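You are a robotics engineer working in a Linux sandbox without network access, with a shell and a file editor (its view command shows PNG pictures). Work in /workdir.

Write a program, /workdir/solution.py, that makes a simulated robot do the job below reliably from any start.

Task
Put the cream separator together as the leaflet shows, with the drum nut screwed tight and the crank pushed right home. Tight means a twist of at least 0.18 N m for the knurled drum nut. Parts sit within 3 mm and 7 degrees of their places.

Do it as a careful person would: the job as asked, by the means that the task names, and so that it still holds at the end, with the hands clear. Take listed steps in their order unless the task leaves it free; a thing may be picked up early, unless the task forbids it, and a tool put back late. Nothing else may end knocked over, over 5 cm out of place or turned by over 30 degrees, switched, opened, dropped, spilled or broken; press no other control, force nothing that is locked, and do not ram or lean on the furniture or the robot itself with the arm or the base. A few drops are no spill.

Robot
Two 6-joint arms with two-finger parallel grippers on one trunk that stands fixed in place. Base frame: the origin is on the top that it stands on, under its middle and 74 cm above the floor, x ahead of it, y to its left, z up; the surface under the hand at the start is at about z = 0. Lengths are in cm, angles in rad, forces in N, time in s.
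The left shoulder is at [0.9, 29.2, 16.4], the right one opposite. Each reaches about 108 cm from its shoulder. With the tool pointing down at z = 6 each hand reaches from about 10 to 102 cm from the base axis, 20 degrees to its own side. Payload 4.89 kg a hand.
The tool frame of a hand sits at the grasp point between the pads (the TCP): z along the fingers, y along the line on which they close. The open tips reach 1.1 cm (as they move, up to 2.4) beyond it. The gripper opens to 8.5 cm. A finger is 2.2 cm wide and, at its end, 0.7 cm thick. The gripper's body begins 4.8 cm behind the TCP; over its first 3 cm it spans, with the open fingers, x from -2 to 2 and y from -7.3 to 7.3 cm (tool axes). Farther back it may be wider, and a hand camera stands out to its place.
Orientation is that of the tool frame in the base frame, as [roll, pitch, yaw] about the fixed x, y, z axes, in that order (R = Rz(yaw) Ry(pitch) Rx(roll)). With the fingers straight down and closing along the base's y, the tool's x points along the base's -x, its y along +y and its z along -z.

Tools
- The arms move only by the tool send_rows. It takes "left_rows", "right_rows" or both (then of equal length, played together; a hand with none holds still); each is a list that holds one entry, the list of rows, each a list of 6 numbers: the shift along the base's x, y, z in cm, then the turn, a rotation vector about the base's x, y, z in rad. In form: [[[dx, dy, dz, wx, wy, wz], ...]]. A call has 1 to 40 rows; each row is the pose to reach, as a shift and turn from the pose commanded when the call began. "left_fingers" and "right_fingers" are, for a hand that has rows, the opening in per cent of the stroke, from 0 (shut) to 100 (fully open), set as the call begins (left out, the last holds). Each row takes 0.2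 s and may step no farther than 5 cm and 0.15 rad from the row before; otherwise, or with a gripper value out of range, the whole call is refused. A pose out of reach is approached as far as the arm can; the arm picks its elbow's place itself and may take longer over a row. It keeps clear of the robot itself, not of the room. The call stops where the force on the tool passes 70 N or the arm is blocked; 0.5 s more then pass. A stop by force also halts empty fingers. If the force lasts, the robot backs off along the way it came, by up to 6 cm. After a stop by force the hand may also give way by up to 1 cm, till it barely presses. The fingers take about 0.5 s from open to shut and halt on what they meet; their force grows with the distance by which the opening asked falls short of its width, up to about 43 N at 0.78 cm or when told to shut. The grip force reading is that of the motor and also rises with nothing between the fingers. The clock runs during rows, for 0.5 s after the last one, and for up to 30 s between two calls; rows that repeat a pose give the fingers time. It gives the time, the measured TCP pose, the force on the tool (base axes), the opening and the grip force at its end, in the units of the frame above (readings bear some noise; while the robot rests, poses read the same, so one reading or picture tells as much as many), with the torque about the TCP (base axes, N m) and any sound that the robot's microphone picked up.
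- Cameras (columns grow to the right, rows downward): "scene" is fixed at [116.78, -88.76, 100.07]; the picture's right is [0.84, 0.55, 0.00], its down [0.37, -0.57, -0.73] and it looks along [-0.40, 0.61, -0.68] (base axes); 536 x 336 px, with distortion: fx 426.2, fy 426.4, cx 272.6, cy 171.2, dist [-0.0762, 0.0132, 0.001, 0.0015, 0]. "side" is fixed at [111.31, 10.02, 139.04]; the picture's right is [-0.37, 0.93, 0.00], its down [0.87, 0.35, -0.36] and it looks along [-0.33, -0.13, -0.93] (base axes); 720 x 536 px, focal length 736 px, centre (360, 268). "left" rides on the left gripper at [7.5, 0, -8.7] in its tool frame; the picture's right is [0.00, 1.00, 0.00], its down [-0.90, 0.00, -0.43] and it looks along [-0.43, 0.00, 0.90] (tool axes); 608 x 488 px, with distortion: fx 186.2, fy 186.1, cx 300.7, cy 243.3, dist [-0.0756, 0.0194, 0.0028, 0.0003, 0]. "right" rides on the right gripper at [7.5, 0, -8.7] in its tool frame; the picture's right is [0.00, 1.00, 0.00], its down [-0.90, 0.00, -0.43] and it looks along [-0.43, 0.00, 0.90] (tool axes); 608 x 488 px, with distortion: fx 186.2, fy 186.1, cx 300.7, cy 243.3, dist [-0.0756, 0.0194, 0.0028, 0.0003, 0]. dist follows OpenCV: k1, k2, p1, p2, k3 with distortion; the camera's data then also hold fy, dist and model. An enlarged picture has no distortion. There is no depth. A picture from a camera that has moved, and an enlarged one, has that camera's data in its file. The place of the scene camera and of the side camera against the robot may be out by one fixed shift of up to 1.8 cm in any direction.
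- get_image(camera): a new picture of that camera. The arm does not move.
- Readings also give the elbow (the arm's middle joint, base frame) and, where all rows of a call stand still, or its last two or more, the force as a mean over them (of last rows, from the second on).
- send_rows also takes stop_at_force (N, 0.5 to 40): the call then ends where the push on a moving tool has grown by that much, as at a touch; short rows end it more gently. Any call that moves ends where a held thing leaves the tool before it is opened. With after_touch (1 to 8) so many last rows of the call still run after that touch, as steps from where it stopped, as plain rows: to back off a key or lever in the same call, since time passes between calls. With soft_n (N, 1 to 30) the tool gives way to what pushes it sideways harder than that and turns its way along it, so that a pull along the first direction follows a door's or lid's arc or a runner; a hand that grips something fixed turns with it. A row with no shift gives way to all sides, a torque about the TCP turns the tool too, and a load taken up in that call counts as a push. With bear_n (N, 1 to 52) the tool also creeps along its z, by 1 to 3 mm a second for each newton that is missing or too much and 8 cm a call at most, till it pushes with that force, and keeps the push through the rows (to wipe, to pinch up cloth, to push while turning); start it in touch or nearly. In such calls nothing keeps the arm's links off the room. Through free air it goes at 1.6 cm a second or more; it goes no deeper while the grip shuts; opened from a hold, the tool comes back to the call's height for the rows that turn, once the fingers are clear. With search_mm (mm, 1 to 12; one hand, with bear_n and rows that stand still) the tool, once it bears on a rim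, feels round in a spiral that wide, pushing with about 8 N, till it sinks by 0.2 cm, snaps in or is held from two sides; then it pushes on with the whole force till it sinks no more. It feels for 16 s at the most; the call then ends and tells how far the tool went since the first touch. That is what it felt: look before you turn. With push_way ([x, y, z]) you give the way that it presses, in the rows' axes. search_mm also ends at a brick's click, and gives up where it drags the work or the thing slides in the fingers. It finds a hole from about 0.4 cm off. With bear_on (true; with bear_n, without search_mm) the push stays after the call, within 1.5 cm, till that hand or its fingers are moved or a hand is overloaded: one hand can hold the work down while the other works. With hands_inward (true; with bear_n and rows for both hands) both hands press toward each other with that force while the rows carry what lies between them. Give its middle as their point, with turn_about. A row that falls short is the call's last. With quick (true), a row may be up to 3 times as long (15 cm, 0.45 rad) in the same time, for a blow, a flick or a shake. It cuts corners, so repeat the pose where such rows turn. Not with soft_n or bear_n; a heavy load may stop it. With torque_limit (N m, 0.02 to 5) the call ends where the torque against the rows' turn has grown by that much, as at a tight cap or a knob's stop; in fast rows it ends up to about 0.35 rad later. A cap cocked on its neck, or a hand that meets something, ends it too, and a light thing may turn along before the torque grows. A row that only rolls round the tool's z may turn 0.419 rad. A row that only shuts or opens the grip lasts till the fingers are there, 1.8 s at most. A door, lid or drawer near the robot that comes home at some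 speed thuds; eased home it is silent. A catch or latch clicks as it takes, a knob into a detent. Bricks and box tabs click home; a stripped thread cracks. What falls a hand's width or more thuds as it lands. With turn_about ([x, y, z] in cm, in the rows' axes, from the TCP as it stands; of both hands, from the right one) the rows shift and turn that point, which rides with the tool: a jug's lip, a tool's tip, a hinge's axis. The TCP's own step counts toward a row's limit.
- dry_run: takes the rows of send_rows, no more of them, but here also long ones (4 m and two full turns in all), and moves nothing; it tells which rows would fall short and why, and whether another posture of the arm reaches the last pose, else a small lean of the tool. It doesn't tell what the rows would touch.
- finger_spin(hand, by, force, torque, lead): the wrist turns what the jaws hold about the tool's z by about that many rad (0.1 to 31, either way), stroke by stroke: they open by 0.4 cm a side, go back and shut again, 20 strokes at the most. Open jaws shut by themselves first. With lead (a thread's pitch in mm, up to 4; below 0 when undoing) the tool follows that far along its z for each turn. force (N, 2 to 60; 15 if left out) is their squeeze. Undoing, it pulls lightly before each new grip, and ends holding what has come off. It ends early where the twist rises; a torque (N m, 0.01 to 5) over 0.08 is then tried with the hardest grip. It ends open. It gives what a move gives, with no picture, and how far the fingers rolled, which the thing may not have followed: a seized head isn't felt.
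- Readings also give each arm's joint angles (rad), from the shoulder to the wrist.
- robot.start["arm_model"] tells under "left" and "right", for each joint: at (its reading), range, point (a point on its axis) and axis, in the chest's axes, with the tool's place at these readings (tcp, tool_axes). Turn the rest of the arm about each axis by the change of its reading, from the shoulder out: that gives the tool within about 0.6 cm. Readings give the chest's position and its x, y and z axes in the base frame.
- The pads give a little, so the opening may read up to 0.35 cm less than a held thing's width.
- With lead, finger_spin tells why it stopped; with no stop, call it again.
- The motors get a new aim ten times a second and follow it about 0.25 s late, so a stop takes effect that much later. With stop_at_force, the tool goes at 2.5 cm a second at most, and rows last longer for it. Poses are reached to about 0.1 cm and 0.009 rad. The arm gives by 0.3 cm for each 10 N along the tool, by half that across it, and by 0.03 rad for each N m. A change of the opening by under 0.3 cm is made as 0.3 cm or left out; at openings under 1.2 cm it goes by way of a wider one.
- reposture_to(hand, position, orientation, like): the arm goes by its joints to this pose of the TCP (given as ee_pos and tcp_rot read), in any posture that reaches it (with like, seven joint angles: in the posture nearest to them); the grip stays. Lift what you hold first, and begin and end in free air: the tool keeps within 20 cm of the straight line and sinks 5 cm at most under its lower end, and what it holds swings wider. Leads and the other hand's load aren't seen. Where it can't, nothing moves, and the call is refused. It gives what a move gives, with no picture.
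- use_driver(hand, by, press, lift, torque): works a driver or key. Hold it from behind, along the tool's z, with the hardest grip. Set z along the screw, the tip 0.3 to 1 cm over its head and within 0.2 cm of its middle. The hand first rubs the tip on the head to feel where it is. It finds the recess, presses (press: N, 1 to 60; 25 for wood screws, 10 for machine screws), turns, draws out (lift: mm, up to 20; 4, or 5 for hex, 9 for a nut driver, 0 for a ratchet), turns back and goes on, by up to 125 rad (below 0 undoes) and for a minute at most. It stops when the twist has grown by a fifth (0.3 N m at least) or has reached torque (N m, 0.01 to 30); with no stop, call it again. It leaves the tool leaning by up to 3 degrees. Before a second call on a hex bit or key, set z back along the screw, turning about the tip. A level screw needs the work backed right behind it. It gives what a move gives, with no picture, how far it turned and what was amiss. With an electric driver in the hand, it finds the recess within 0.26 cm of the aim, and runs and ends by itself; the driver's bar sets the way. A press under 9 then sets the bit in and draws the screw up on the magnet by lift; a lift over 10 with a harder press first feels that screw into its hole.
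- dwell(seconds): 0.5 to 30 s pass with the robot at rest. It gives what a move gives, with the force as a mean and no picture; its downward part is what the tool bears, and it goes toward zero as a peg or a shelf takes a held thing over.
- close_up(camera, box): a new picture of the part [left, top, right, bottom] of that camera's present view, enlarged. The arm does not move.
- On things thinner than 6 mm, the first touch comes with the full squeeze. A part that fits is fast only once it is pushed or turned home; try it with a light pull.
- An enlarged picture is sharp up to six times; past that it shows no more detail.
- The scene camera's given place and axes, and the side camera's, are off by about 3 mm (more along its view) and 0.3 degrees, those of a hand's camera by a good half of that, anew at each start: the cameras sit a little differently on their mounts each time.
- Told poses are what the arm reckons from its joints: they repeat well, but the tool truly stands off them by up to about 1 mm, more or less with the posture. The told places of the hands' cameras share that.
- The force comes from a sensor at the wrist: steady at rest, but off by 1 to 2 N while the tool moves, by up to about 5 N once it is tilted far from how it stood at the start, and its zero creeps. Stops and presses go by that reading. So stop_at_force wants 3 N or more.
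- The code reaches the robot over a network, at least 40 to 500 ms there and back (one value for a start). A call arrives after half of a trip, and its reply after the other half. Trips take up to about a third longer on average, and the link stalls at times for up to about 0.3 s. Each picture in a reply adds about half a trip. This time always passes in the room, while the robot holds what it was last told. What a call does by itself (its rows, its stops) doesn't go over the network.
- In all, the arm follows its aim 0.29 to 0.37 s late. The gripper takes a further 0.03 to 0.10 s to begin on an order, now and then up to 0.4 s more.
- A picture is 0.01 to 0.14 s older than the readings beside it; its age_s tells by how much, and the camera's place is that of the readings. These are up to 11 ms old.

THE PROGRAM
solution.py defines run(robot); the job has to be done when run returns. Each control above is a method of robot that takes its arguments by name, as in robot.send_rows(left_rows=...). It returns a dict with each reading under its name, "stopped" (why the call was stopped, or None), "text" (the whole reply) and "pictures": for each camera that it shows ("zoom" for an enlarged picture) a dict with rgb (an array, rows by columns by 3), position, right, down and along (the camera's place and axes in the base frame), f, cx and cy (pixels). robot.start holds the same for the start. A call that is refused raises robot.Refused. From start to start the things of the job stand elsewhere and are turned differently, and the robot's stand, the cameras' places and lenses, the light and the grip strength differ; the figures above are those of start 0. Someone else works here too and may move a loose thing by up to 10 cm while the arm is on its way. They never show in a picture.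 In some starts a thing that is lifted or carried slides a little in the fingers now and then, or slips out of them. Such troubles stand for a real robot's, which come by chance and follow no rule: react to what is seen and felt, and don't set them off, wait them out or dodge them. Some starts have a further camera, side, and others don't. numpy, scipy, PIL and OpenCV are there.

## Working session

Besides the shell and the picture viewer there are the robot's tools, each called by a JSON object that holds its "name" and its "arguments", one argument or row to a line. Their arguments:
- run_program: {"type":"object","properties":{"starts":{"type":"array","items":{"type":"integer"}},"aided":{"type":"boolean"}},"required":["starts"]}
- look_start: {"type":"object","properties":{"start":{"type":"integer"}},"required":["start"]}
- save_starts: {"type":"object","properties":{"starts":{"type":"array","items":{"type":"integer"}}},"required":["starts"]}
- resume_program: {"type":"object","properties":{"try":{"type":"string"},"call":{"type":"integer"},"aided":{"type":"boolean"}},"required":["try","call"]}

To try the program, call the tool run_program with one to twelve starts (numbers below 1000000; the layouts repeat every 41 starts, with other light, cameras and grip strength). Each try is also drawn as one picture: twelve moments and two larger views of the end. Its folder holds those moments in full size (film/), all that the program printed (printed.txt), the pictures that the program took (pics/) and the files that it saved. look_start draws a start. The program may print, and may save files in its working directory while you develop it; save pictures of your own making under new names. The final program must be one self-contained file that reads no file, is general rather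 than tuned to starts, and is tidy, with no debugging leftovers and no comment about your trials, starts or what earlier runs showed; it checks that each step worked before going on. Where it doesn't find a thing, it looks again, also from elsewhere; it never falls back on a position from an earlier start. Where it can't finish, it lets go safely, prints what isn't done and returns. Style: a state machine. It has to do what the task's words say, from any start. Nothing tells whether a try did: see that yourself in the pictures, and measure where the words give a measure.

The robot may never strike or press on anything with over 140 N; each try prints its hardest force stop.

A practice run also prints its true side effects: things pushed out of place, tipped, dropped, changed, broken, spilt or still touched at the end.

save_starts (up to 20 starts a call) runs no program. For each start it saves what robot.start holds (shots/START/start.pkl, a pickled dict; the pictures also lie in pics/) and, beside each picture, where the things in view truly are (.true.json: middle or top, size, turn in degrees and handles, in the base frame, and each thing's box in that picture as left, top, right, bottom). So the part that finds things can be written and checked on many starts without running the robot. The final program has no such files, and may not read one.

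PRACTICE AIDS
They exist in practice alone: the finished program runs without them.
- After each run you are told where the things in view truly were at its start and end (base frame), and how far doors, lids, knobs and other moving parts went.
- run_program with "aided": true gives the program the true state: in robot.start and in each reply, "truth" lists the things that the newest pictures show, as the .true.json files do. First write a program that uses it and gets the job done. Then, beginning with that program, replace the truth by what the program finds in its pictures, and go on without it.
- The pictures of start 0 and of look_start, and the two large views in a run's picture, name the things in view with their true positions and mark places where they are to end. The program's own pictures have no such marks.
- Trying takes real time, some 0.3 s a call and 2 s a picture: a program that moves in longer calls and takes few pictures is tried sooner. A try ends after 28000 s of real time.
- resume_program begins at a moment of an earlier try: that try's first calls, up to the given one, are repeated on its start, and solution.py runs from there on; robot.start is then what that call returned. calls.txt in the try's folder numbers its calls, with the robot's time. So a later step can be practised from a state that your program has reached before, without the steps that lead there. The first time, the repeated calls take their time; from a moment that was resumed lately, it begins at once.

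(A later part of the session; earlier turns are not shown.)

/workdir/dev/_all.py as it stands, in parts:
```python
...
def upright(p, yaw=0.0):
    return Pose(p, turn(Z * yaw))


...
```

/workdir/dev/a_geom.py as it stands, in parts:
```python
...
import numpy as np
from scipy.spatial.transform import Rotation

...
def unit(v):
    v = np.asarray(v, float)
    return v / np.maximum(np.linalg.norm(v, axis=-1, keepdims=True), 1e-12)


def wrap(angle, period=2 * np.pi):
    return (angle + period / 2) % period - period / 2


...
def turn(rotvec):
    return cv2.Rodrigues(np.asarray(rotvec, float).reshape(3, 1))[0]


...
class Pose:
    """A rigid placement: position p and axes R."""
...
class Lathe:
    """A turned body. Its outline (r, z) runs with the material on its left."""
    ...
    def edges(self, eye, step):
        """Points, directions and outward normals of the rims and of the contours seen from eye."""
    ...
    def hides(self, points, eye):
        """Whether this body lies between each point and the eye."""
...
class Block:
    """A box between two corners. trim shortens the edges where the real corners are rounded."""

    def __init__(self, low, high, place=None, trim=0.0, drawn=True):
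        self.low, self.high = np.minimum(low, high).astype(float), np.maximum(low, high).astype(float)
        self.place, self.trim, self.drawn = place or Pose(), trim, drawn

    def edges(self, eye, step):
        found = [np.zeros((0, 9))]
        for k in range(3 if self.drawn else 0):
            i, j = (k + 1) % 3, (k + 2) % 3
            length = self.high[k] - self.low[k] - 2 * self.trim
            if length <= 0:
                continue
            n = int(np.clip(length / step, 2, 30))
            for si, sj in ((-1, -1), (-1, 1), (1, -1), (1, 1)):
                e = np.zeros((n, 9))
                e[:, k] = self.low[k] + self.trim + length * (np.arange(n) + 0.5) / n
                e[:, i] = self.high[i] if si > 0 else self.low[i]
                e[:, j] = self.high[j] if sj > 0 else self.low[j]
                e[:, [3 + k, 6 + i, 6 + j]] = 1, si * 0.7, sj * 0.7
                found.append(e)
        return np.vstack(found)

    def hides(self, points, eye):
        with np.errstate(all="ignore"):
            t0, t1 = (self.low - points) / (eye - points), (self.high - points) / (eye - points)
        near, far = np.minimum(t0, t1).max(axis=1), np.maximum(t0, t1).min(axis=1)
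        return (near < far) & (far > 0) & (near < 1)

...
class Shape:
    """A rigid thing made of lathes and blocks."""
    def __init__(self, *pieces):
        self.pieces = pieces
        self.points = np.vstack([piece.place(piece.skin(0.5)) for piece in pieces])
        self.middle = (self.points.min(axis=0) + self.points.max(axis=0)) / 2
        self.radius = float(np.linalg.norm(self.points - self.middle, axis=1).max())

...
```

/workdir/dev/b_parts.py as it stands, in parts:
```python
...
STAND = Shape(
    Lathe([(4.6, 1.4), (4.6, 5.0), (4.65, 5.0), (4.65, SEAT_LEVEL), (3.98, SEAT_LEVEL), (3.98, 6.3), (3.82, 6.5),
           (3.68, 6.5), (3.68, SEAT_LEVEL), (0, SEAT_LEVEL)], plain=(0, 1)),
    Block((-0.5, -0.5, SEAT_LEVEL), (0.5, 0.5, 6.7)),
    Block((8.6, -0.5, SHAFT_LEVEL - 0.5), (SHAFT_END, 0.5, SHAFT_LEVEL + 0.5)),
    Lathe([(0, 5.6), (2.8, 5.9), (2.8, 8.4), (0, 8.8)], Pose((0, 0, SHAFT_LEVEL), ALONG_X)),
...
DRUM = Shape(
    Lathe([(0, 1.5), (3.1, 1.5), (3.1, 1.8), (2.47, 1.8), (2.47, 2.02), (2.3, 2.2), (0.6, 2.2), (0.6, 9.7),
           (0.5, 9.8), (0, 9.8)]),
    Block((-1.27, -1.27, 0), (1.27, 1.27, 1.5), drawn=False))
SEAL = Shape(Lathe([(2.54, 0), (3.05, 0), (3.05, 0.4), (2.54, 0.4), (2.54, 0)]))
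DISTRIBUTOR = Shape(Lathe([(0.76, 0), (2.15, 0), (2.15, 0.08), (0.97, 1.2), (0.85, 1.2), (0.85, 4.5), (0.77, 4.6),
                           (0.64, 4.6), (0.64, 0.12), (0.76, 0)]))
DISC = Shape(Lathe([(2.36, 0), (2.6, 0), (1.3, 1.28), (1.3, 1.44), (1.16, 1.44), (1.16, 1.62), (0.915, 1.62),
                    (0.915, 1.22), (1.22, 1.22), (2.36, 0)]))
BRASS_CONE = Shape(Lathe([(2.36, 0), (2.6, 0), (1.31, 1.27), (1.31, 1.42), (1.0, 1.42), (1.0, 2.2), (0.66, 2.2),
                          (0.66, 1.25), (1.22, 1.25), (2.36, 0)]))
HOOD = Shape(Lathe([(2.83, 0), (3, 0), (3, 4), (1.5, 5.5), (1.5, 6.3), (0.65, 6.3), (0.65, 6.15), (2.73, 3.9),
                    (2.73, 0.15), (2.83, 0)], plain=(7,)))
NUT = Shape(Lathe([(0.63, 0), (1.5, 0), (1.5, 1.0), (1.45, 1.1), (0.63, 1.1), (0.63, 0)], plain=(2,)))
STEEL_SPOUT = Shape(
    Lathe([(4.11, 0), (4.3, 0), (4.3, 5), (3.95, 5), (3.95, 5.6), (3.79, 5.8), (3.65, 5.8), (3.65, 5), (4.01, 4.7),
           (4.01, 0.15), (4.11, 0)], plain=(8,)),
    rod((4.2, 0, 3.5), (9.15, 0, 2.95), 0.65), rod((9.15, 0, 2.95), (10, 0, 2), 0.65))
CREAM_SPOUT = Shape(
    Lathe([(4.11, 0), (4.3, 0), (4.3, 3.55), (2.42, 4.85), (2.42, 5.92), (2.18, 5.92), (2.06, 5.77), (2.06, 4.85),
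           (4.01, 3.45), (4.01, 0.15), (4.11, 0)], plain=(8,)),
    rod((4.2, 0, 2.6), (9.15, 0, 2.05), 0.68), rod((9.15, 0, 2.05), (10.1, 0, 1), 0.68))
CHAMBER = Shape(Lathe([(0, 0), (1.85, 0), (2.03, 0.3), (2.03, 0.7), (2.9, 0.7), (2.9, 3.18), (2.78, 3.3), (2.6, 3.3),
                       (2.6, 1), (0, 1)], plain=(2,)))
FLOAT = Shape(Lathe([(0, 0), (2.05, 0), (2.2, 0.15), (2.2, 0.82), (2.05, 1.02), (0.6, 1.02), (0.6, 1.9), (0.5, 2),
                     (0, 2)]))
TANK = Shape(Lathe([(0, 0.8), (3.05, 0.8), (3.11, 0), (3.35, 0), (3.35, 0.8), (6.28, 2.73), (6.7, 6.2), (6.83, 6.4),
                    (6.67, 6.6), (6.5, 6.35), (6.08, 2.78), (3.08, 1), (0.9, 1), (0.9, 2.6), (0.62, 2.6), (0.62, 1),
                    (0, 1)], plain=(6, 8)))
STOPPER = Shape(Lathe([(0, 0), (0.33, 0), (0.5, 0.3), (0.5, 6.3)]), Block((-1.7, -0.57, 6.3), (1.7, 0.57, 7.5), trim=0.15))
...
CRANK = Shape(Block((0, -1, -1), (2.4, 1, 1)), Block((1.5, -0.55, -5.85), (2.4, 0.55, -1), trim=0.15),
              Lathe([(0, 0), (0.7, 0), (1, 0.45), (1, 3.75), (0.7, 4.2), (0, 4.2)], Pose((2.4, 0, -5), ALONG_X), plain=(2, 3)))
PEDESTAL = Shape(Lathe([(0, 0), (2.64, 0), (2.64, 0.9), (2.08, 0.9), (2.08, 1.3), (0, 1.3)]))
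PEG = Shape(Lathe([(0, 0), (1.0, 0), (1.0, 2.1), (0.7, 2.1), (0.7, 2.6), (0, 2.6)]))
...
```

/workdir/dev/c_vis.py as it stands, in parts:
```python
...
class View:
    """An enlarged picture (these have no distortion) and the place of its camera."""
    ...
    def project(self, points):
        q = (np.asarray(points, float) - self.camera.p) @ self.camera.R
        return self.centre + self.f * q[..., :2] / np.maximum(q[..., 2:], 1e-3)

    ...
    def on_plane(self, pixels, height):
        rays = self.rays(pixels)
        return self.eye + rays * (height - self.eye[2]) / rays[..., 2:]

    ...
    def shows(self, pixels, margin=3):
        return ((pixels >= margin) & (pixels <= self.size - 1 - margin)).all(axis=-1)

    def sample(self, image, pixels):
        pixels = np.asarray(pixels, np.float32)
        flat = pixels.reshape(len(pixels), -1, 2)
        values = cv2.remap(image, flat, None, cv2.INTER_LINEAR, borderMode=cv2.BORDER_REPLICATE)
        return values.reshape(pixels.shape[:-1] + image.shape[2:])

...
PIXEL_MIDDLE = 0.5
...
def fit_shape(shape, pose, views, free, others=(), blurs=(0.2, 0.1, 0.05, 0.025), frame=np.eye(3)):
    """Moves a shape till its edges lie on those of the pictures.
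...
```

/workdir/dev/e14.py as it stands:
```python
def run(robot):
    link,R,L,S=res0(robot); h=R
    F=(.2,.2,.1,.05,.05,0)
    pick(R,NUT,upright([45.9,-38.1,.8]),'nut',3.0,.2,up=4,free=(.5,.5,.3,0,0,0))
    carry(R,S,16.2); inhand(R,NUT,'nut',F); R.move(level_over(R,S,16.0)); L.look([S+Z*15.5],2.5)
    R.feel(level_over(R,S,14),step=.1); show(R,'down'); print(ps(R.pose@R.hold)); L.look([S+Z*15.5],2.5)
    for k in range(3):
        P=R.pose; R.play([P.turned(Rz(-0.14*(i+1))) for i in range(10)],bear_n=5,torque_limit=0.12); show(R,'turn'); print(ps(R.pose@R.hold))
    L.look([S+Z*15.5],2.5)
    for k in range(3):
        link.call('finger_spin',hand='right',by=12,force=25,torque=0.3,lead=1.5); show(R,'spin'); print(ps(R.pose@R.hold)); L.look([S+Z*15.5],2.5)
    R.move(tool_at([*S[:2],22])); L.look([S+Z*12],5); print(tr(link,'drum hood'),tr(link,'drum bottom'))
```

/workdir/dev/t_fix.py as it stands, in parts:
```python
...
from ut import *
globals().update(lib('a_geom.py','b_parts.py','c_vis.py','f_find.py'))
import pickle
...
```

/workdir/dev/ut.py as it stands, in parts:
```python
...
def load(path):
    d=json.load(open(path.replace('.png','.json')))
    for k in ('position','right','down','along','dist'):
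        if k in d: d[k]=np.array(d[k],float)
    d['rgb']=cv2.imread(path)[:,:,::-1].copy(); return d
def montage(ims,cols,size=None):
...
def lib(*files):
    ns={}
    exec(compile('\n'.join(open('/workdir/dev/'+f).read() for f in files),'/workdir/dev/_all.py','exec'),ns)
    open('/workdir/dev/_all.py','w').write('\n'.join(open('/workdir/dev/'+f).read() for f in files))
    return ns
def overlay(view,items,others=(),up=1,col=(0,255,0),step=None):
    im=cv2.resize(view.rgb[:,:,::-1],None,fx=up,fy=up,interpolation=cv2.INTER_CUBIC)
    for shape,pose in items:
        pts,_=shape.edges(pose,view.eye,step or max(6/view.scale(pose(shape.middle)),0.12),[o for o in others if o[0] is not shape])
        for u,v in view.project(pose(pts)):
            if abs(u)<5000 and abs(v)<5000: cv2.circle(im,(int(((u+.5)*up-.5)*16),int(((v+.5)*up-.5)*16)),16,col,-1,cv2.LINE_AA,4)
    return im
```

View /workdir/pics/m.png

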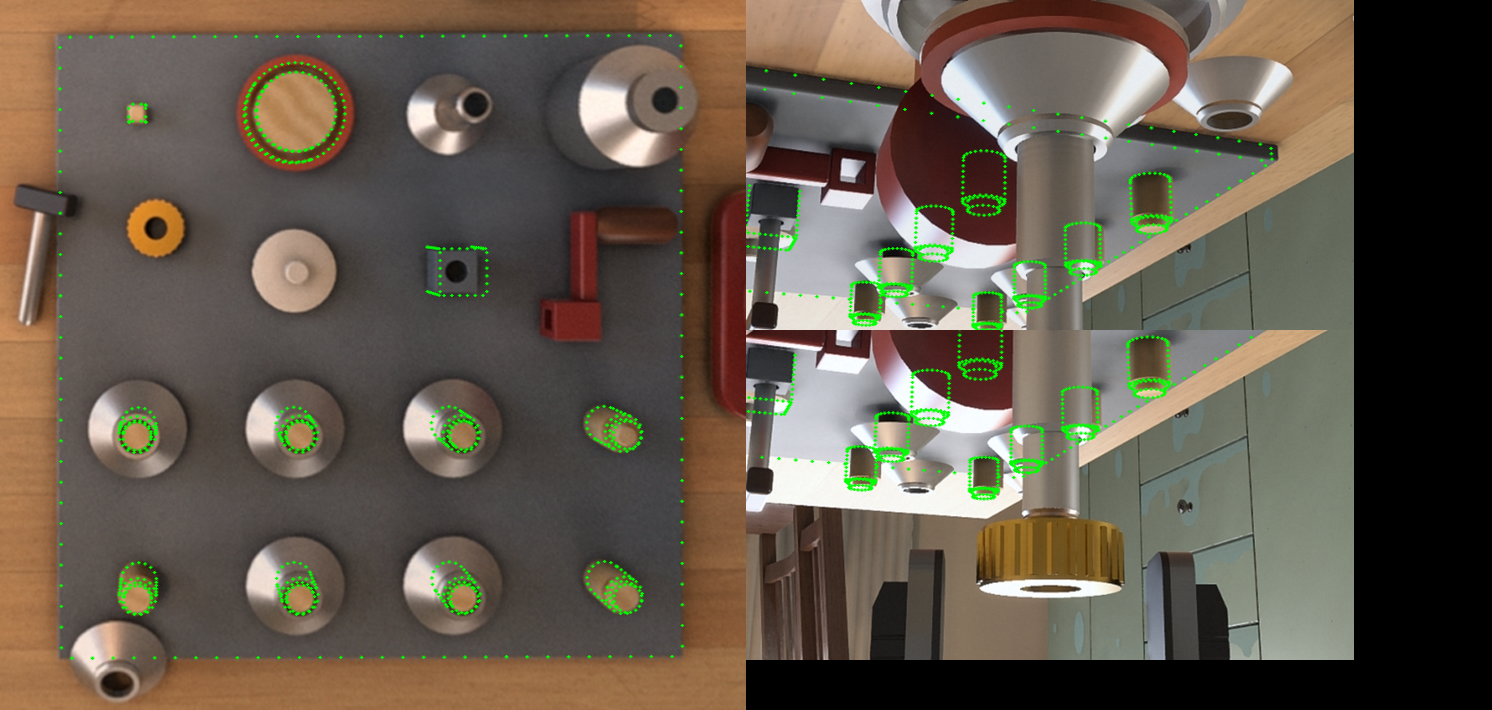

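View /workdir/pics/m1.png

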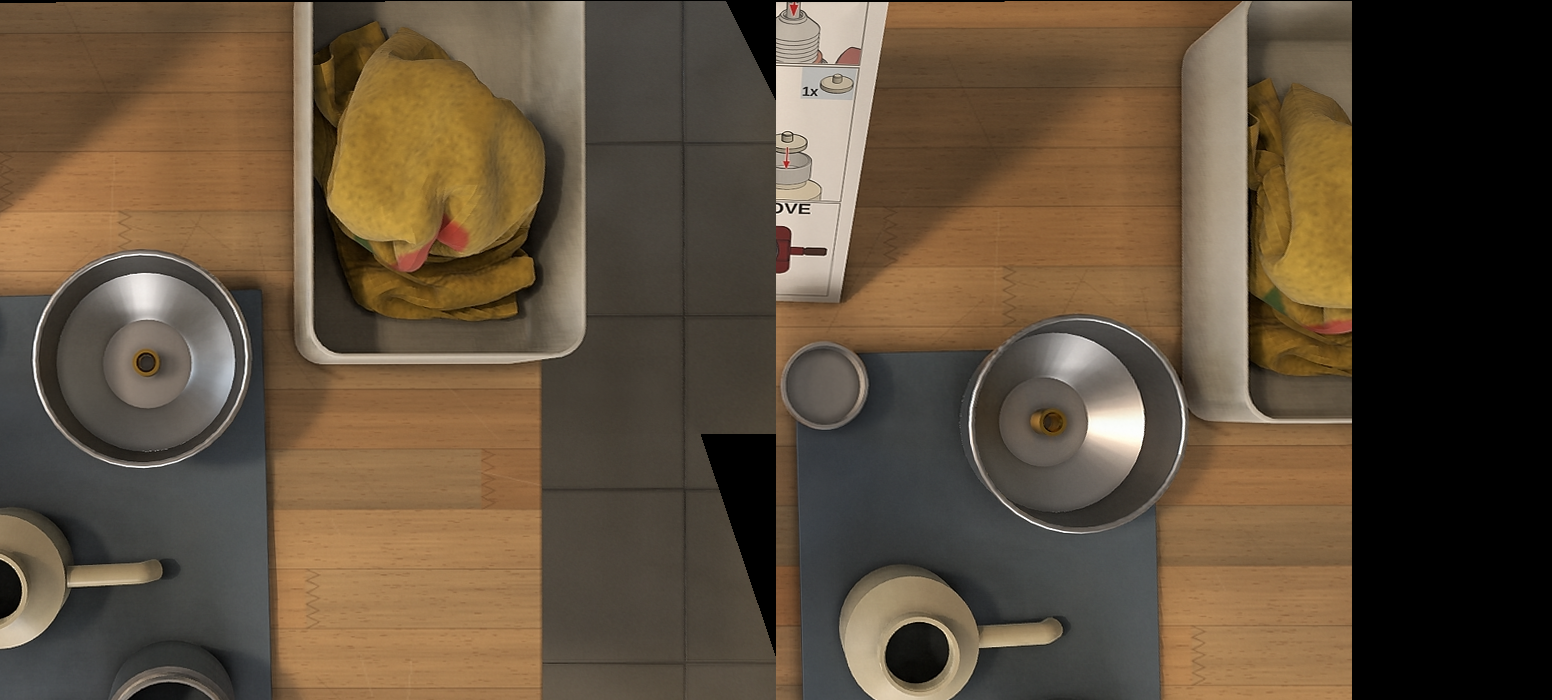

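```bash
cd /workdir/dev; python3 - <<'EOF'
s=open('b_parts.py').read()
a=s.index('PEDESTAL = '); s=s[:a]
s=s.replace("""DISC = Shape(Lathe([(2.36, 0), (2.6, 0), (1.3, 1.28), (1.3, 1.44), (1.16, 1.44), (1.16, 1.62), (0.915, 1.62),
                    (0.915, 1.22), (1.22, 1.22), (2.36, 0)]))""","""DISC = Shape(Lathe([(2.36, 0), (2.6, 0), (1.3, 1.28), (1.3, 1.42), (1.14, 1.61), (0.915, 1.61), (0.915, 1.22),
                    (1.22, 1.22), (2.36, 0)]))""")
s=s.replace("(0.6, 2.2), (0.6, 9.7),\n           (0.5, 9.8), (0, 9.8)]","(0.6, 2.2), (0.6, 9.62),\n           (0.48, 9.8), (0, 9.8)]").replace("(1.27, 1.27, 1.5), drawn=False))","(1.27, 1.27, 1.5)))")
s+='''PEG = [(0.95, 0.8), (0.95, 2.9), (0.72, 2.9), (0.72, 3.3), (0, 3.3)]
TRAY = Shape(
    Block((-4.25, -12.65, 0), (29.45, 21.05, 0.8)), Lathe([(2.64, 0.8), (2.64, 1.7), (2.08, 1.7), (2.08, 2.1), (0, 2.1)]),
    Block((-0.42, -8.82, 0.8), (0.42, -7.98, 1.7)), Block((7.28, 7.28, 0.8), (9.52, 9.52, 2.4)),
    *[Lathe(PEG, Pose((x, y, 0))) for x in (16.8, 25.2) for y in (-8.4, 0, 8.4, 16.8)])
MAT = Shape(Block((-16.85, -12.65, 0), (16.85, 12.65, 0.8)))
LEAFLET = Shape(Block((-0.3, -21, 0.2), (0, 21, 30.2), Pose(R=turn(-Y * np.pi / 6))))
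'''
open('b_parts.py','w').write(s)
s=open('a_geom.py').read()
s=s.replace("from scipy.spatial.transform","from scipy.spatial import ConvexHull, cKDTree\nfrom scipy.spatial.transform")
s=s.replace("def __init__(self, low, high, place=None, trim=0.0, drawn=True):","def __init__(self, low, high, place=None, trim=0.0):").replace("self.place, self.trim, self.drawn = place or Pose(), trim, drawn","self.place, self.trim = place or Pose(), trim").replace("for k in range(3 if self.drawn else 0):","for k in range(3):")
s=s.replace("""        self.middle = (""","""        self.hull = self.points[ConvexHull(self.points).vertices]
        self.middle = (""")
open('a_geom.py','w').write(s)
EOF
cat > b_table.py <<'EOF'


class Part:
    """A kind of thing: its shape and colour, and how it is wont to rest.

    tilts are its turns about its own x at rest. period is the turn about its axis that leaves it looking the
    same (0 for a turned part). A thing with a round core is found by that core first.
    """

    def __init__(self, name, shape, colour, count=1, tilts=(0,), period=0.0, cored=False):
        self.name, self.shape, self.colour, self.count = name, shape, colour, count
        self.tilts, self.period = np.radians(tilts), period
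        self.core = Shape(shape.pieces[0]) if cored else None


FULL = 2 * np.pi
stand = Part("stand", STAND, "any", period=FULL, cored=True)
drum = Part("drum bottom", DRUM, "steel", tilts=(0, 40, 107))
seal = Part("seal", SEAL, "red")
distributor = Part("distributor", DISTRIBUTOR, "steel")
disc = Part("cone disc", DISC, "steel", count=7)
brass_cone = Part("brass cone", BRASS_CONE, "brass")
hood = Part("hood", HOOD, "steel")
nut = Part("drum nut", NUT, "brass")
steel_spout = Part("steel spout", STEEL_SPOUT, "steel", period=FULL, cored=True)
cream_spout = Part("cream spout", CREAM_SPOUT, "pale", period=FULL, cored=True)
chamber = Part("float chamber", CHAMBER, "steel")
milk_float = Part("float", FLOAT, "pale")
tank = Part("tank", TANK, "steel")
stopper = Part("stopper", STOPPER, "steel", tilts=(0, 90), period=np.pi)
crank = Part("crank", CRANK, "red", tilts=(90, -90), period=FULL)
tray = Part("tray", TRAY, "any", period=FULL)
mat = Part("mat", MAT, "any", period=np.pi)
leaflet = Part("leaflet", LEAFLET, "any", period=FULL)
FIXTURES = [tray, mat, leaflet]
PARTS = [drum, seal, distributor, disc, brass_cone, hood, nut, steel_spout, cream_spout, chamber, milk_float, tank,
         stopper, crank]
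EOF
cat > f_find.py <<'EOF'


# ----------------------------------------------------------------- finding

CELL = 0.28  # the step of the search over the bench
BINS = 12  # edge directions told apart
LEVELS = (0.0, 0.8, 1.7)  # of the bench, the tray and the pegs' shoulders


class TopView(View):
    """Pictures taken from one place, joined into one that looks straight down."""

    def __init__(self, views, scale=14.0):
        eye = views[0].eye
        corners = np.vstack([view.on_plane(view.size * [[0, 0], [0, 1], [1, 0], [1, 1]], 0) for view in views])
        low, high = np.maximum(corners.min(axis=0), eye - 42), np.minimum(corners.max(axis=0), eye + 42)
        size = ((high - low)[1::-1] * scale).astype(int)
        grid = np.stack(np.meshgrid(np.arange(size[0]), np.arange(size[1])), -1)
        ground = np.concatenate([low[:2] + grid[..., ::-1] / scale, np.zeros(grid.shape[:2] + (1,))], -1)
        total, weights = np.zeros(grid.shape[:2] + (3,), np.float32), np.zeros(grid.shape[:2], np.float32)
        for view in views:
            pixels = view.project(ground).astype(np.float32)
            weight = np.clip(np.minimum(pixels, view.size - 1 - pixels).min(axis=2), 0, 30).astype(np.float32) ** 2
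            total += weight[..., None] * cv2.remap(view.rgb, pixels, None, cv2.INTER_CUBIC, borderMode=cv2.BORDER_REPLICATE)
            weights += weight
        rgb = (total / np.maximum(weights, 1e-6)[..., None]).astype(np.uint8)
        cx, cy = (eye - low)[1::-1] * scale + PIXEL_MIDDLE
        super().__init__(dict(rgb=rgb, position=eye, right=Y, along=-Z, f=scale * eye[2], cx=cx, cy=cy), known=weights > 9)
        self.blinds = views[0].blinds

    @functools.cached_property
    def evidence(self):
        """For each direction, how clear the nearest edge is (0 to 254); 255 where the picture shows nothing."""
        gx, gy = (cv2.Sobel(self.tone, cv2.CV_32F, *order, scale=1 / 8) for order in ((1, 0), (0, 1)))
        xx, yy, xy = (gx * gx).sum(2), (gy * gy).sum(2), (gx * gy).sum(2)
        angle, size = 0.5 * np.arctan2(2 * xy, xx - yy), np.sqrt(np.hypot(xx - yy, 2 * xy))
        grid = np.stack(np.meshgrid(np.arange(self.size[0]), np.arange(self.size[1])), -1)
        across = np.stack([np.cos(angle), np.sin(angle)], -1)
        peak = (size >= self.sample(size, grid + across)) & (size >= self.sample(size, grid - across))
        strength = np.maximum(size - 1.5 * self.grain, 0) * peak
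        clear = strength / (strength + 3 * self.grain)
        blind = cv2.erode(np.pad(self.known[1:-1, 1:-1], 1).astype(np.uint8), np.ones((9, 9))) == 0
        maps = []
        for k in range(BINS):
            aligned = clear * np.exp(-0.5 * (wrap(angle - k * np.pi / BINS, np.pi) / 0.22) ** 2)
            spread = cv2.blur(cv2.dilate(aligned.astype(np.float32), np.ones((5, 5))), (3, 3))
            maps.append(np.where(blind, 255, spread * 254).astype(np.uint8))
        return np.array(maps)

    def scores(self, shape, pose, xs, ys):
        """How well the shape's edges show with it shifted to each x and y; NaN where most of it is out of view."""
        pose = Pose([xs.mean(), ys.mean(), pose.p[2]], pose.R)
        points, ways = shape.edges(pose, self.eye, max(shape.radius / 14, 0.3))
        keep = np.linspace(0, len(points) - 1, min(len(points), 90)).astype(int)
        world, ways = pose(points[keep]), ways[keep] @ pose.R.T
        along = self.project(world + 0.01 * ways) - self.project(world)
        bins = np.round(np.arctan2(-along[:, 0], along[:, 1]) * BINS / np.pi).astype(int) % BINS
        gain = self.f / (self.eye[2] - world[:, 2:])
        rows = self.centre[1] + gain * (world[:, :1] + xs - pose.p[0] - self.eye[0])
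        columns = self.centre[0] + gain * (world[:, 1:2] + ys - pose.p[1] - self.eye[1])
        rows = np.clip(rows + 0.5, 0, self.size[1] - 1).astype(np.int32) + (bins[:, None] * self.size[1]).astype(np.int32)
        columns = np.clip(columns + 0.5, 0, self.size[0] - 1).astype(np.int32)
        values = self.evidence.take((rows * np.int32(self.size[0]))[:, :, None] + columns[:, None, :])
        blind = (values == 255).sum(axis=0, dtype=np.int32)
        total, count = values.sum(axis=0, dtype=np.int32) - 255 * blind, len(keep) - blind
        return np.where(count > 0.6 * len(keep), total / 254 / (count + 0.1 * blind + 1e-9), np.nan)


def resting(shape, R, level=0.0):
    """The pose with these axes whose lowest point is at this level."""
    return Pose(Z * (level - (shape.hull @ R[2]).min()), R)


def rests(part, thorough):
    """The turns in which to look for a part."""
    if part in FIXTURES:
        return [turn(Z * yaw) for yaw in np.radians(np.arange(-40, 41, 2) if thorough else np.arange(-6, 7, 1.5))]
    tilts = part.tilts
    if thorough and part is not stand:
        tilts = np.union1d(tilts, np.radians([0, 22, 45, 68, 90, 112, 135, 158, 180]))
    found = []
    for tilt in tilts:
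        lying = abs(np.sin(tilt)) > 0.1
        period = FULL if lying else 0 if part.core else part.period
        reach = np.linalg.norm(((part.shape.hull - part.shape.middle) @ turn(X * tilt).T)[:, :2], axis=1).max()
        count = int(np.clip(period * reach / 0.6, 1, 36))
        found += [turn(Z * period * k / count) @ turn(X * tilt) for k in range(count)]
    return found


def scan(part, views, area, thorough):
    """The likeliest poses of a part in an area (two corners), best first."""
    shape, peaks = part.core or part.shape, []
    xs, ys = (np.arange(low, high, CELL) for low, high in zip(*area))
    tiles = [(i, j) for i in np.array_split(np.arange(len(xs)), len(xs) // 90 + 1)
             for j in np.array_split(np.arange(len(ys)), len(ys) // 90 + 1)]
    levels = LEVELS[:1] if part in FIXTURES or part is stand else LEVELS
    for R in rests(part, thorough):
        pose, maps = resting(shape, R, np.mean(levels)), []
        for view in views:
            maps.append(np.full((len(xs), len(ys)), np.nan, np.float32))
            for i, j in tiles:
                maps[-1][np.ix_(i, j)] = view.scores(shape, pose, xs[i], ys[j])
        middle = pose(shape.middle)
        for level in levels:
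            shifted, rise = [], level - np.mean(levels)
            for view, scores in zip(views, maps):
                gain = rise / (view.eye[2] - middle[2] - rise)
                shift = gain * (np.array([xs[0], ys[0]]) + middle[:2] - view.eye[:2]) / CELL
                warp = np.array([[1 + gain, 0, shift[1]], [0, 1 + gain, shift[0]]])
                shifted.append(cv2.warpAffine(scores, warp, scores.shape[::-1], borderValue=np.nan,
                                              flags=cv2.INTER_NEAREST | cv2.WARP_INVERSE_MAP))
            joint = np.nansum(shifted, axis=0) / (np.isfinite(shifted).sum(axis=0) + 0.15).astype(np.float32)
            i, j = np.nonzero((joint >= cv2.dilate(joint, np.ones((7, 7)))) & (joint > 0.15))
            for k in np.argsort(-joint[i, j])[:3 * part.count + 4]:
                peaks.append((joint[i[k], j[k]], pose.shifted([xs[i[k]], ys[j[k]], rise])))
    found = []
    for score, pose in sorted(peaks, key=lambda peak: -peak[0]):
        if all(np.linalg.norm((pose(shape.middle) - other(shape.middle))[:2]) > 1.2 or (pose.axis @ other.axis) < 0.8
               or (part.period and not part.core and abs(pose.R[:, 0] @ other.R[:, 0]) < 0.8) for other in found):
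            found.append(pose)
            if len(found) >= 2 * part.count + 5:
                break
    return found


def colour_fits(part, pose, views):
    """Whether the pictures show the part's colour where it would stand."""
    samples = []
    for view in views:
        points = pose(part.shape.points[::max(len(part.shape.points) // 250, 1)])
        seen = ~part.shape.hides(pose, points + 0.05 * unit(view.eye - points), view.eye)
        pixels = view.project(points[seen] * 0.9 + 0.1 * pose(part.shape.middle))
        pixels = pixels[view.shows(pixels)]
        if len(pixels):
            samples.append(view.sample(view.rgb, pixels).reshape(-1, 3))
    if not samples:
        return False
    r, g, b = np.vstack(samples).T + 6.0
    red, yellow = np.median((r - g) / r), np.median((g - b) / g)
    return red, yellow, np.median(g)


class Thing:
    """One thing on the bench."""

    def __init__(self, part, pose, support=1.0):
        self.part, self.shape, self.pose, self.support = part, part.shape, pose, support

    @property
    def middle(self):
        return self.pose(self.shape.middle)

    def footprint(self):
        return set(map(tuple, np.floor(self.pose(self.shape.points)[:, :2] / 0.7).astype(int).tolist()))


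def refine(part, pose, views):
    """Fits a pose that the scan has found."""
    if part.core:
        pose = fit_shape(part.core, pose, views, (0.4, 0.4, 0.3, 0, 0, 0), blurs=(0.25, 0.12)).pose
        turned = [pose @ Pose(R=turn(Z * yaw)) for yaw in np.arange(60) * FULL / 60]
        pose = max(turned, key=lambda p: np.nansum([v.scores(part.shape, p, p.p[:1], p.p[1:2]) for v in views]))
    flat = part in FIXTURES or part is stand
    free = (0.4, 0.4, 0.1, 0, 0, 0.05) if flat else (0.4, 0.4, 0.4, 0.15, 0.15, 0.15)
    fit = fit_shape(part.shape, pose, views, free, blurs=(0.3, 0.15, 0.07))
    return Thing(part, fit.pose, fit.support)
EOF
python3 - <<'EOF'
s=open('/workdir/dev/c_vis.py').read()
s=s.replace("""        return ((pixels >= margin) & (pixels <= self.size - 1 - margin)).all(axis=-1)""","""        inside = ((pixels >= margin) & (pixels <= self.size - 1 - margin)).all(axis=-1)
        column, row = np.clip(pixels, 0, self.size - 1).astype(int).T
        return inside & self.known[row, column]""")
open('/workdir/dev/c_vis.py','w').write(s)
EOF
cat > t_det.py <<'EOF'
import os; os.environ['OMP_NUM_THREADS']='1'; os.environ['OPENBLAS_NUM_THREADS']='1'
import sys; sys.path.insert(0,'/workdir/dev')
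from ut import *
globals().update(lib('a_geom.py','b_parts.py','b_table.py','c_vis.py','f_find.py'))
import pickle,time
cv2.setNumThreads(1)
def sv(n):
    o=[]
    for p,k in pickle.load(open(f'/workdir/surveys/{n}.pkl','rb')):
        v=TopView.__new__(TopView); View.__init__(v,p,known=k); o.append(v)
    return o
NAMES={'separator stand':'stand','drum seal':'seal','milk distributor':'distributor','drum hood':'hood','milk float':'float','milk stopper':'stopper','separator crank':'crank'}
def truth(n):
    T={}
    for f in glob.glob(f'/workdir/shots/{n%41}/pics/*.true.json'):
        for t in json.load(open(f))['things']: T[(t['name'],tuple(t['centre']))]=dict(t,name=NAMES.get(t['name'],t['name']))
    return list(T.values())
def err(th,T):
    c=[t for t in T if t['name']==th.part.name]
    return min([np.linalg.norm(th.middle-t['centre']) for t in c]) if c else -1
if __name__=='__main__':
    n=int(sys.argv[1]); A,C,B,D=sv(n); T=truth(n)
    for part in FIXTURES+[stand]+PARTS:
        t0=time.time(); o=[]; ts=0
        for views,area in (([A,B],((18,-58),(80,3))),([C,D],((18,-3),(80,56)))):
            t1=time.time(); c=scan(part,views,area,False); ts+=time.time()-t1
            for p in c:
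                th=refine(part,p,views); o.append((th,colour_fits(part,th.pose,views)))
        o.sort(key=lambda x:-x[0].support)
        print(part.name,'%.1f %.1fs'%(ts,time.time()-t0-ts))
        for th,col in o[:part.count+2]: print('    %.2f'%th.support,np.round(th.middle,1),'tilt %.0f yaw %.0f err %.1f'%(np.degrees(th.pose.tilt),np.degrees(th.pose.yaw),err(th,T)),np.round(col,2))
EOF
python3 t_det.py 20
```

```text
tray 3.7 2.1s
    0.44 [ 56.9 -20.8   1.6] tilt 0 yaw 0 err -1.0 [9.00e-02 5.00e-02 8.75e+01]
    0.26 [ 56.8 -12.4   1.6] tilt 0 yaw -0 err -1.0 [1.0e-01 6.0e-02 8.2e+01]
    0.25 [ 56.8 -29.2   1.6] tilt 0 yaw 0 err -1.0 [1.00e-01 6.00e-02 1.01e+02]
mat 0.4 0.4s
    0.48 [19.9 13.   0.4] tilt 0 yaw 2 err -1.0 [8.00e-02 8.00e-02 2.01e+02]
    0.45 [65.  14.2  0.3] tilt 0 yaw 0 err -1.0 [  0.23   0.29 118.  ]
    0.43 [20.4 -3.9  0.4] tilt 0 yaw 2 err -1.0 [1.50e-01 1.30e-01 1.66e+02]
leaflet 0.5 0.4s
    0.24 [ 69.9 -18.9  13.1] tilt 0 yaw 0 err -1.0 [  0.24   0.27 113.  ]
    0.24 [72.5 38.4 13.1] tilt 0 yaw 0 err -1.0 [ 0.11  0.13 94.  ]
    0.24 [72.2 31.4 13.1] tilt 0 yaw 0 err -1.0 [ 0.11  0.13 99.  ]
stand 0.1 5.1s
    0.50 [54.8  6.2  4.9] tilt 0 yaw 90 err 0.4 [ 0.47  0.1  61.  ]
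    0.19 [71.3 46.7  3.8] tilt 0 yaw 36 err 43.4 [0.0e+00 3.0e-02 7.3e+01]
    0.15 [21.4  6.5  3.6] tilt 0 yaw -85 err 33.4 [7.00e-02 8.00e-02 2.04e+02]
drum bottom 7.5 0.6s
    0.52 [ 30.9 -31.5   1.8] tilt 107 yaw -104 err 0.3 [  0.21   0.16 107.  ]
    0.45 [16.6 -2.2  4.5] tilt 43 yaw -94 err 32.8 [7.00e-02 9.00e-02 1.62e+02]
    0.45 [17.5 -1.6  5.9] tilt 45 yaw -94 err 33.1 [7.00e-02 9.00e-02 1.58e+02]
seal 0.1 0.4s
    0.71 [ 44.3 -25.1   1.8] tilt 2 yaw -0 err 0.2 [ 0.52  0.33 67.  ]
    0.44 [42.1 31.1  1.6] tilt 5 yaw 1 err 56.3 [7.0e-02 7.0e-02 9.5e+01]
    0.34 [ 61.1 -16.6   1.5] tilt 6 yaw 1 err 18.8 [1.0e-01 6.0e-02 8.1e+01]
distributor 0.1 0.4s
    0.54 [ 44.3 -16.7   2.9] tilt 0 yaw 0 err 0.3 [1.3e-01 9.0e-02 9.7e+01]
    0.36 [ 44.1 -25.    4.1] tilt 6 yaw -0 err 8.3 [  0.25   0.31 150.  ]
    0.34 [ 61.1 -25.1   1.4] tilt 4 yaw 1 err 18.7 [  0.15   0.11 110.  ]
cone disc 0.1 1.0s
    0.67 [ 61.2 -33.4   2.2] tilt 0 yaw 0 err 0.3 [1.40e-01 1.10e-01 1.11e+02]
    0.66 [ 61.1 -16.6   2.2] tilt 1 yaw -0 err 0.4 [1.40e-01 1.00e-01 1.04e+02]
    0.66 [ 61.2 -25.    2.2] tilt 0 yaw -0 err 0.3 [1.30e-01 1.00e-01 1.09e+02]
    0.63 [ 69.6 -25.    2.2] tilt 1 yaw -0 err 0.4 [  0.14   0.11 107.  ]
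    0.61 [ 69.5 -16.6   2.2] tilt 1 yaw -0 err 0.4 [  0.14   0.12 105.  ]
    0.60 [67.   6.3  0.7] tilt 0 yaw 0 err 0.2 [1.10e-01 9.00e-02 1.08e+02]
    0.59 [59.8 22.6  0.6] tilt 0 yaw -0 err 17.7 [ 0.3   0.64 86.  ]
    0.59 [66.9  6.3  0.8] tilt 0 yaw 0 err 0.1 [1.10e-01 9.00e-02 1.08e+02]
    0.52 [ 74.2 -34.5   1.2] tilt 17 yaw 0 err 0.3 [  0.15   0.13 115.  ]
brass cone 0.1 0.4s
    0.67 [59.8 22.6  0.9] tilt 0 yaw 0 err 0.2 [ 0.3   0.64 85.  ]
    0.56 [ 61.1 -16.6   2.4] tilt 2 yaw -0 err 39.3 [  0.14   0.11 107.  ]
    0.55 [ 61.1 -33.4   2.5] tilt 2 yaw -0 err 56.1 [1.40e-01 1.10e-01 1.13e+02]
hood 0.1 0.5s
    0.62 [44.3 -8.2  3.7] tilt 0 yaw 0 err 0.3 [1.20e-01 9.00e-02 1.13e+02]
    0.29 [ 44.4 -24.6   2.9] tilt 5 yaw -6 err 16.2 [ 0.4  0.3 74.5]
    0.20 [60.5 34.1  3.8] tilt 4 yaw -0 err 45.5 [9.00e-02 1.70e-01 1.74e+02]
drum nut 0.1 0.3s
    0.67 [ 50.5 -32.5   1.2] tilt 2 yaw -0 err -1.0 [  0.35   0.58 137.5 ]
    0.38 [43.5 43.6  2.9] tilt 14 yaw 1 err -1.0 [ 0.11  0.11 81.  ]
    0.37 [59.7 22.4  2.6] tilt 16 yaw -0 err -1.0 [ 0.32  0.65 75.  ]
steel spout 0.1 4.0s
    0.51 [68.8 41.8  3.5] tilt 0 yaw -89 err -1.0 [-2.e-02  2.e-02  6.e+01]
    0.41 [55.2  7.1  3.8] tilt 7 yaw 87 err -1.0 [1.1e-01 9.0e-02 9.5e+01]
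    0.31 [52.8  6.   3.2] tilt 7 yaw 130 err -1.0 [ 0.17  0.12 84.  ]
cream spout 0.1 3.5s
    0.64 [59.2 37.   3.7] tilt 0 yaw 90 err -1.0 [9.00e-02 1.80e-01 1.56e+02]
    0.29 [68.7 41.6  4.8] tilt 5 yaw -91 err -1.0 [-2.0e-02  2.0e-02  5.5e+01]
    0.23 [22.6  6.5  3.1] tilt 4 yaw -27 err -1.0 [7.00e-02 8.00e-02 1.79e+02]
float chamber 0.1 0.5s
    0.59 [42.3 31.1  2.3] tilt 2 yaw -8 err -1.0 [7.00e-02 7.00e-02 1.02e+02]
    0.39 [ 44.3 -25.1   1.1] tilt 17 yaw 1 err -1.0 [ 0.39  0.32 75.  ]
    0.29 [ 60.8 -16.6   0.3] tilt 5 yaw 1 err -1.0 [1.0e-01 7.0e-02 9.4e+01]
float 0.1 0.4s
    0.52 [ 52.8 -25.1   1.7] tilt 1 yaw 0 err 0.2 [1.60e-01 1.30e-01 1.77e+02]
    0.36 [ 44.3 -25.1   2.1] tilt 5 yaw 3 err 8.5 [  0.24   0.3  150.  ]
    0.29 [ 44.4 -16.8   1.2] tilt 19 yaw 1 err 11.9 [1.2e-01 7.0e-02 9.7e+01]
tank 0.1 0.9s
    0.52 [43.5 43.6  3.7] tilt 2 yaw -3 err -1.0 [5.0e-02 6.0e-02 7.9e+01]
    0.15 [31.6 -1.9  3. ] tilt 1 yaw -4 err -1.0 [8.000e-02 9.000e-02 1.835e+02]
    0.14 [ 61.2 -25.1   3.8] tilt 9 yaw 0 err -1.0 [8.0e-02 5.0e-02 8.8e+01]
stopper 3.1 0.3s
    0.41 [ 52.  -38.9   0.6] tilt 85 yaw -101 err 0.3 [ 0.13  0.1  83.  ]
    0.40 [19.3  8.5  0.8] tilt 86 yaw 180 err 57.9 [1.50e-01 1.00e-01 1.17e+02]
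    0.37 [19.5 -3.1  1. ] tilt 83 yaw 15 err 48.6 [8.00e-02 9.00e-02 1.62e+02]
crank 6.0 0.3s
    0.59 [52.8 -8.3  1.5] tilt 90 yaw 90 err 0.4 [ 0.42  0.12 41.  ]
    0.38 [18.8 -0.9  3.3] tilt 95 yaw -174 err 34.9 [8.00e-02 9.00e-02 1.52e+02]
    0.35 [17.4 -0.8  0.9] tilt 92 yaw 179 err 36.3 [8.00e-02 9.00e-02 1.35e+02]
```

```bash
cd /workdir/dev; cat > t1.py <<'EOF'
from t_det import *
A,C,B,D=sv(20)
from PIL import Image
def prof(v,P0,P1,n=200):
    P=np.linspace(P0,P1,n); c=v.sample(v.rgb,v.project(P)).reshape(-1,3).astype(float); r=(c[:,0]-c[:,2])/(c[:,0]+5); k=np.argmax(np.abs(np.diff(np.convolve(r,np.ones(3)/3,'valid')))); return np.round(P[k+2],2)
for v in (C,D):
    print('mat',prof(v,[52,26,.8],[52,30,.8]),prof(v,[52,49,.8],[52,54,.8]),prof(v,[37,36,.8],[42,36,.8]),prof(v,[71,33,.8],[76,33,.8]))
for v in (B,D):
    print('leaf',prof(v,[34,-8,.2],[41,-8,.2]),prof(v,[34,24,.2],[41,24,.2]))
f=fit_shape(LEAFLET,upright([37.2,8.3,0],-.02),[B,D],(1,1,.1,0,0,.05),blurs=(.6,.3,.15,.07)); print(f.pose.p,f.pose.yaw,f.support)
cv2.imwrite('/workdir/pics/m.png',montage([overlay(v,[(LEAFLET,f.pose)])[:380] for v in (B,D)],1))
EOF
python3 t1.py
```

```text
mat [52.  26.9  0.8] [52.   51.74  0.8 ] [40.12 36.    0.8 ] [73.89 33.    0.8 ]
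mat [52.   26.64  0.8 ] [52.  49.2  0.8] [40.09 36.    0.8 ] [73.79 33.    0.8 ]
leaf [39.84 -8.    0.2 ] [36.11 24.    0.2 ]
leaf [39.98 -8.    0.2 ] [36.32 24.    0.2 ]
[3.68921368e+01 1.02640348e+01 9.78138458e-03] 0.03468819105027598 0.34922609535477694
```

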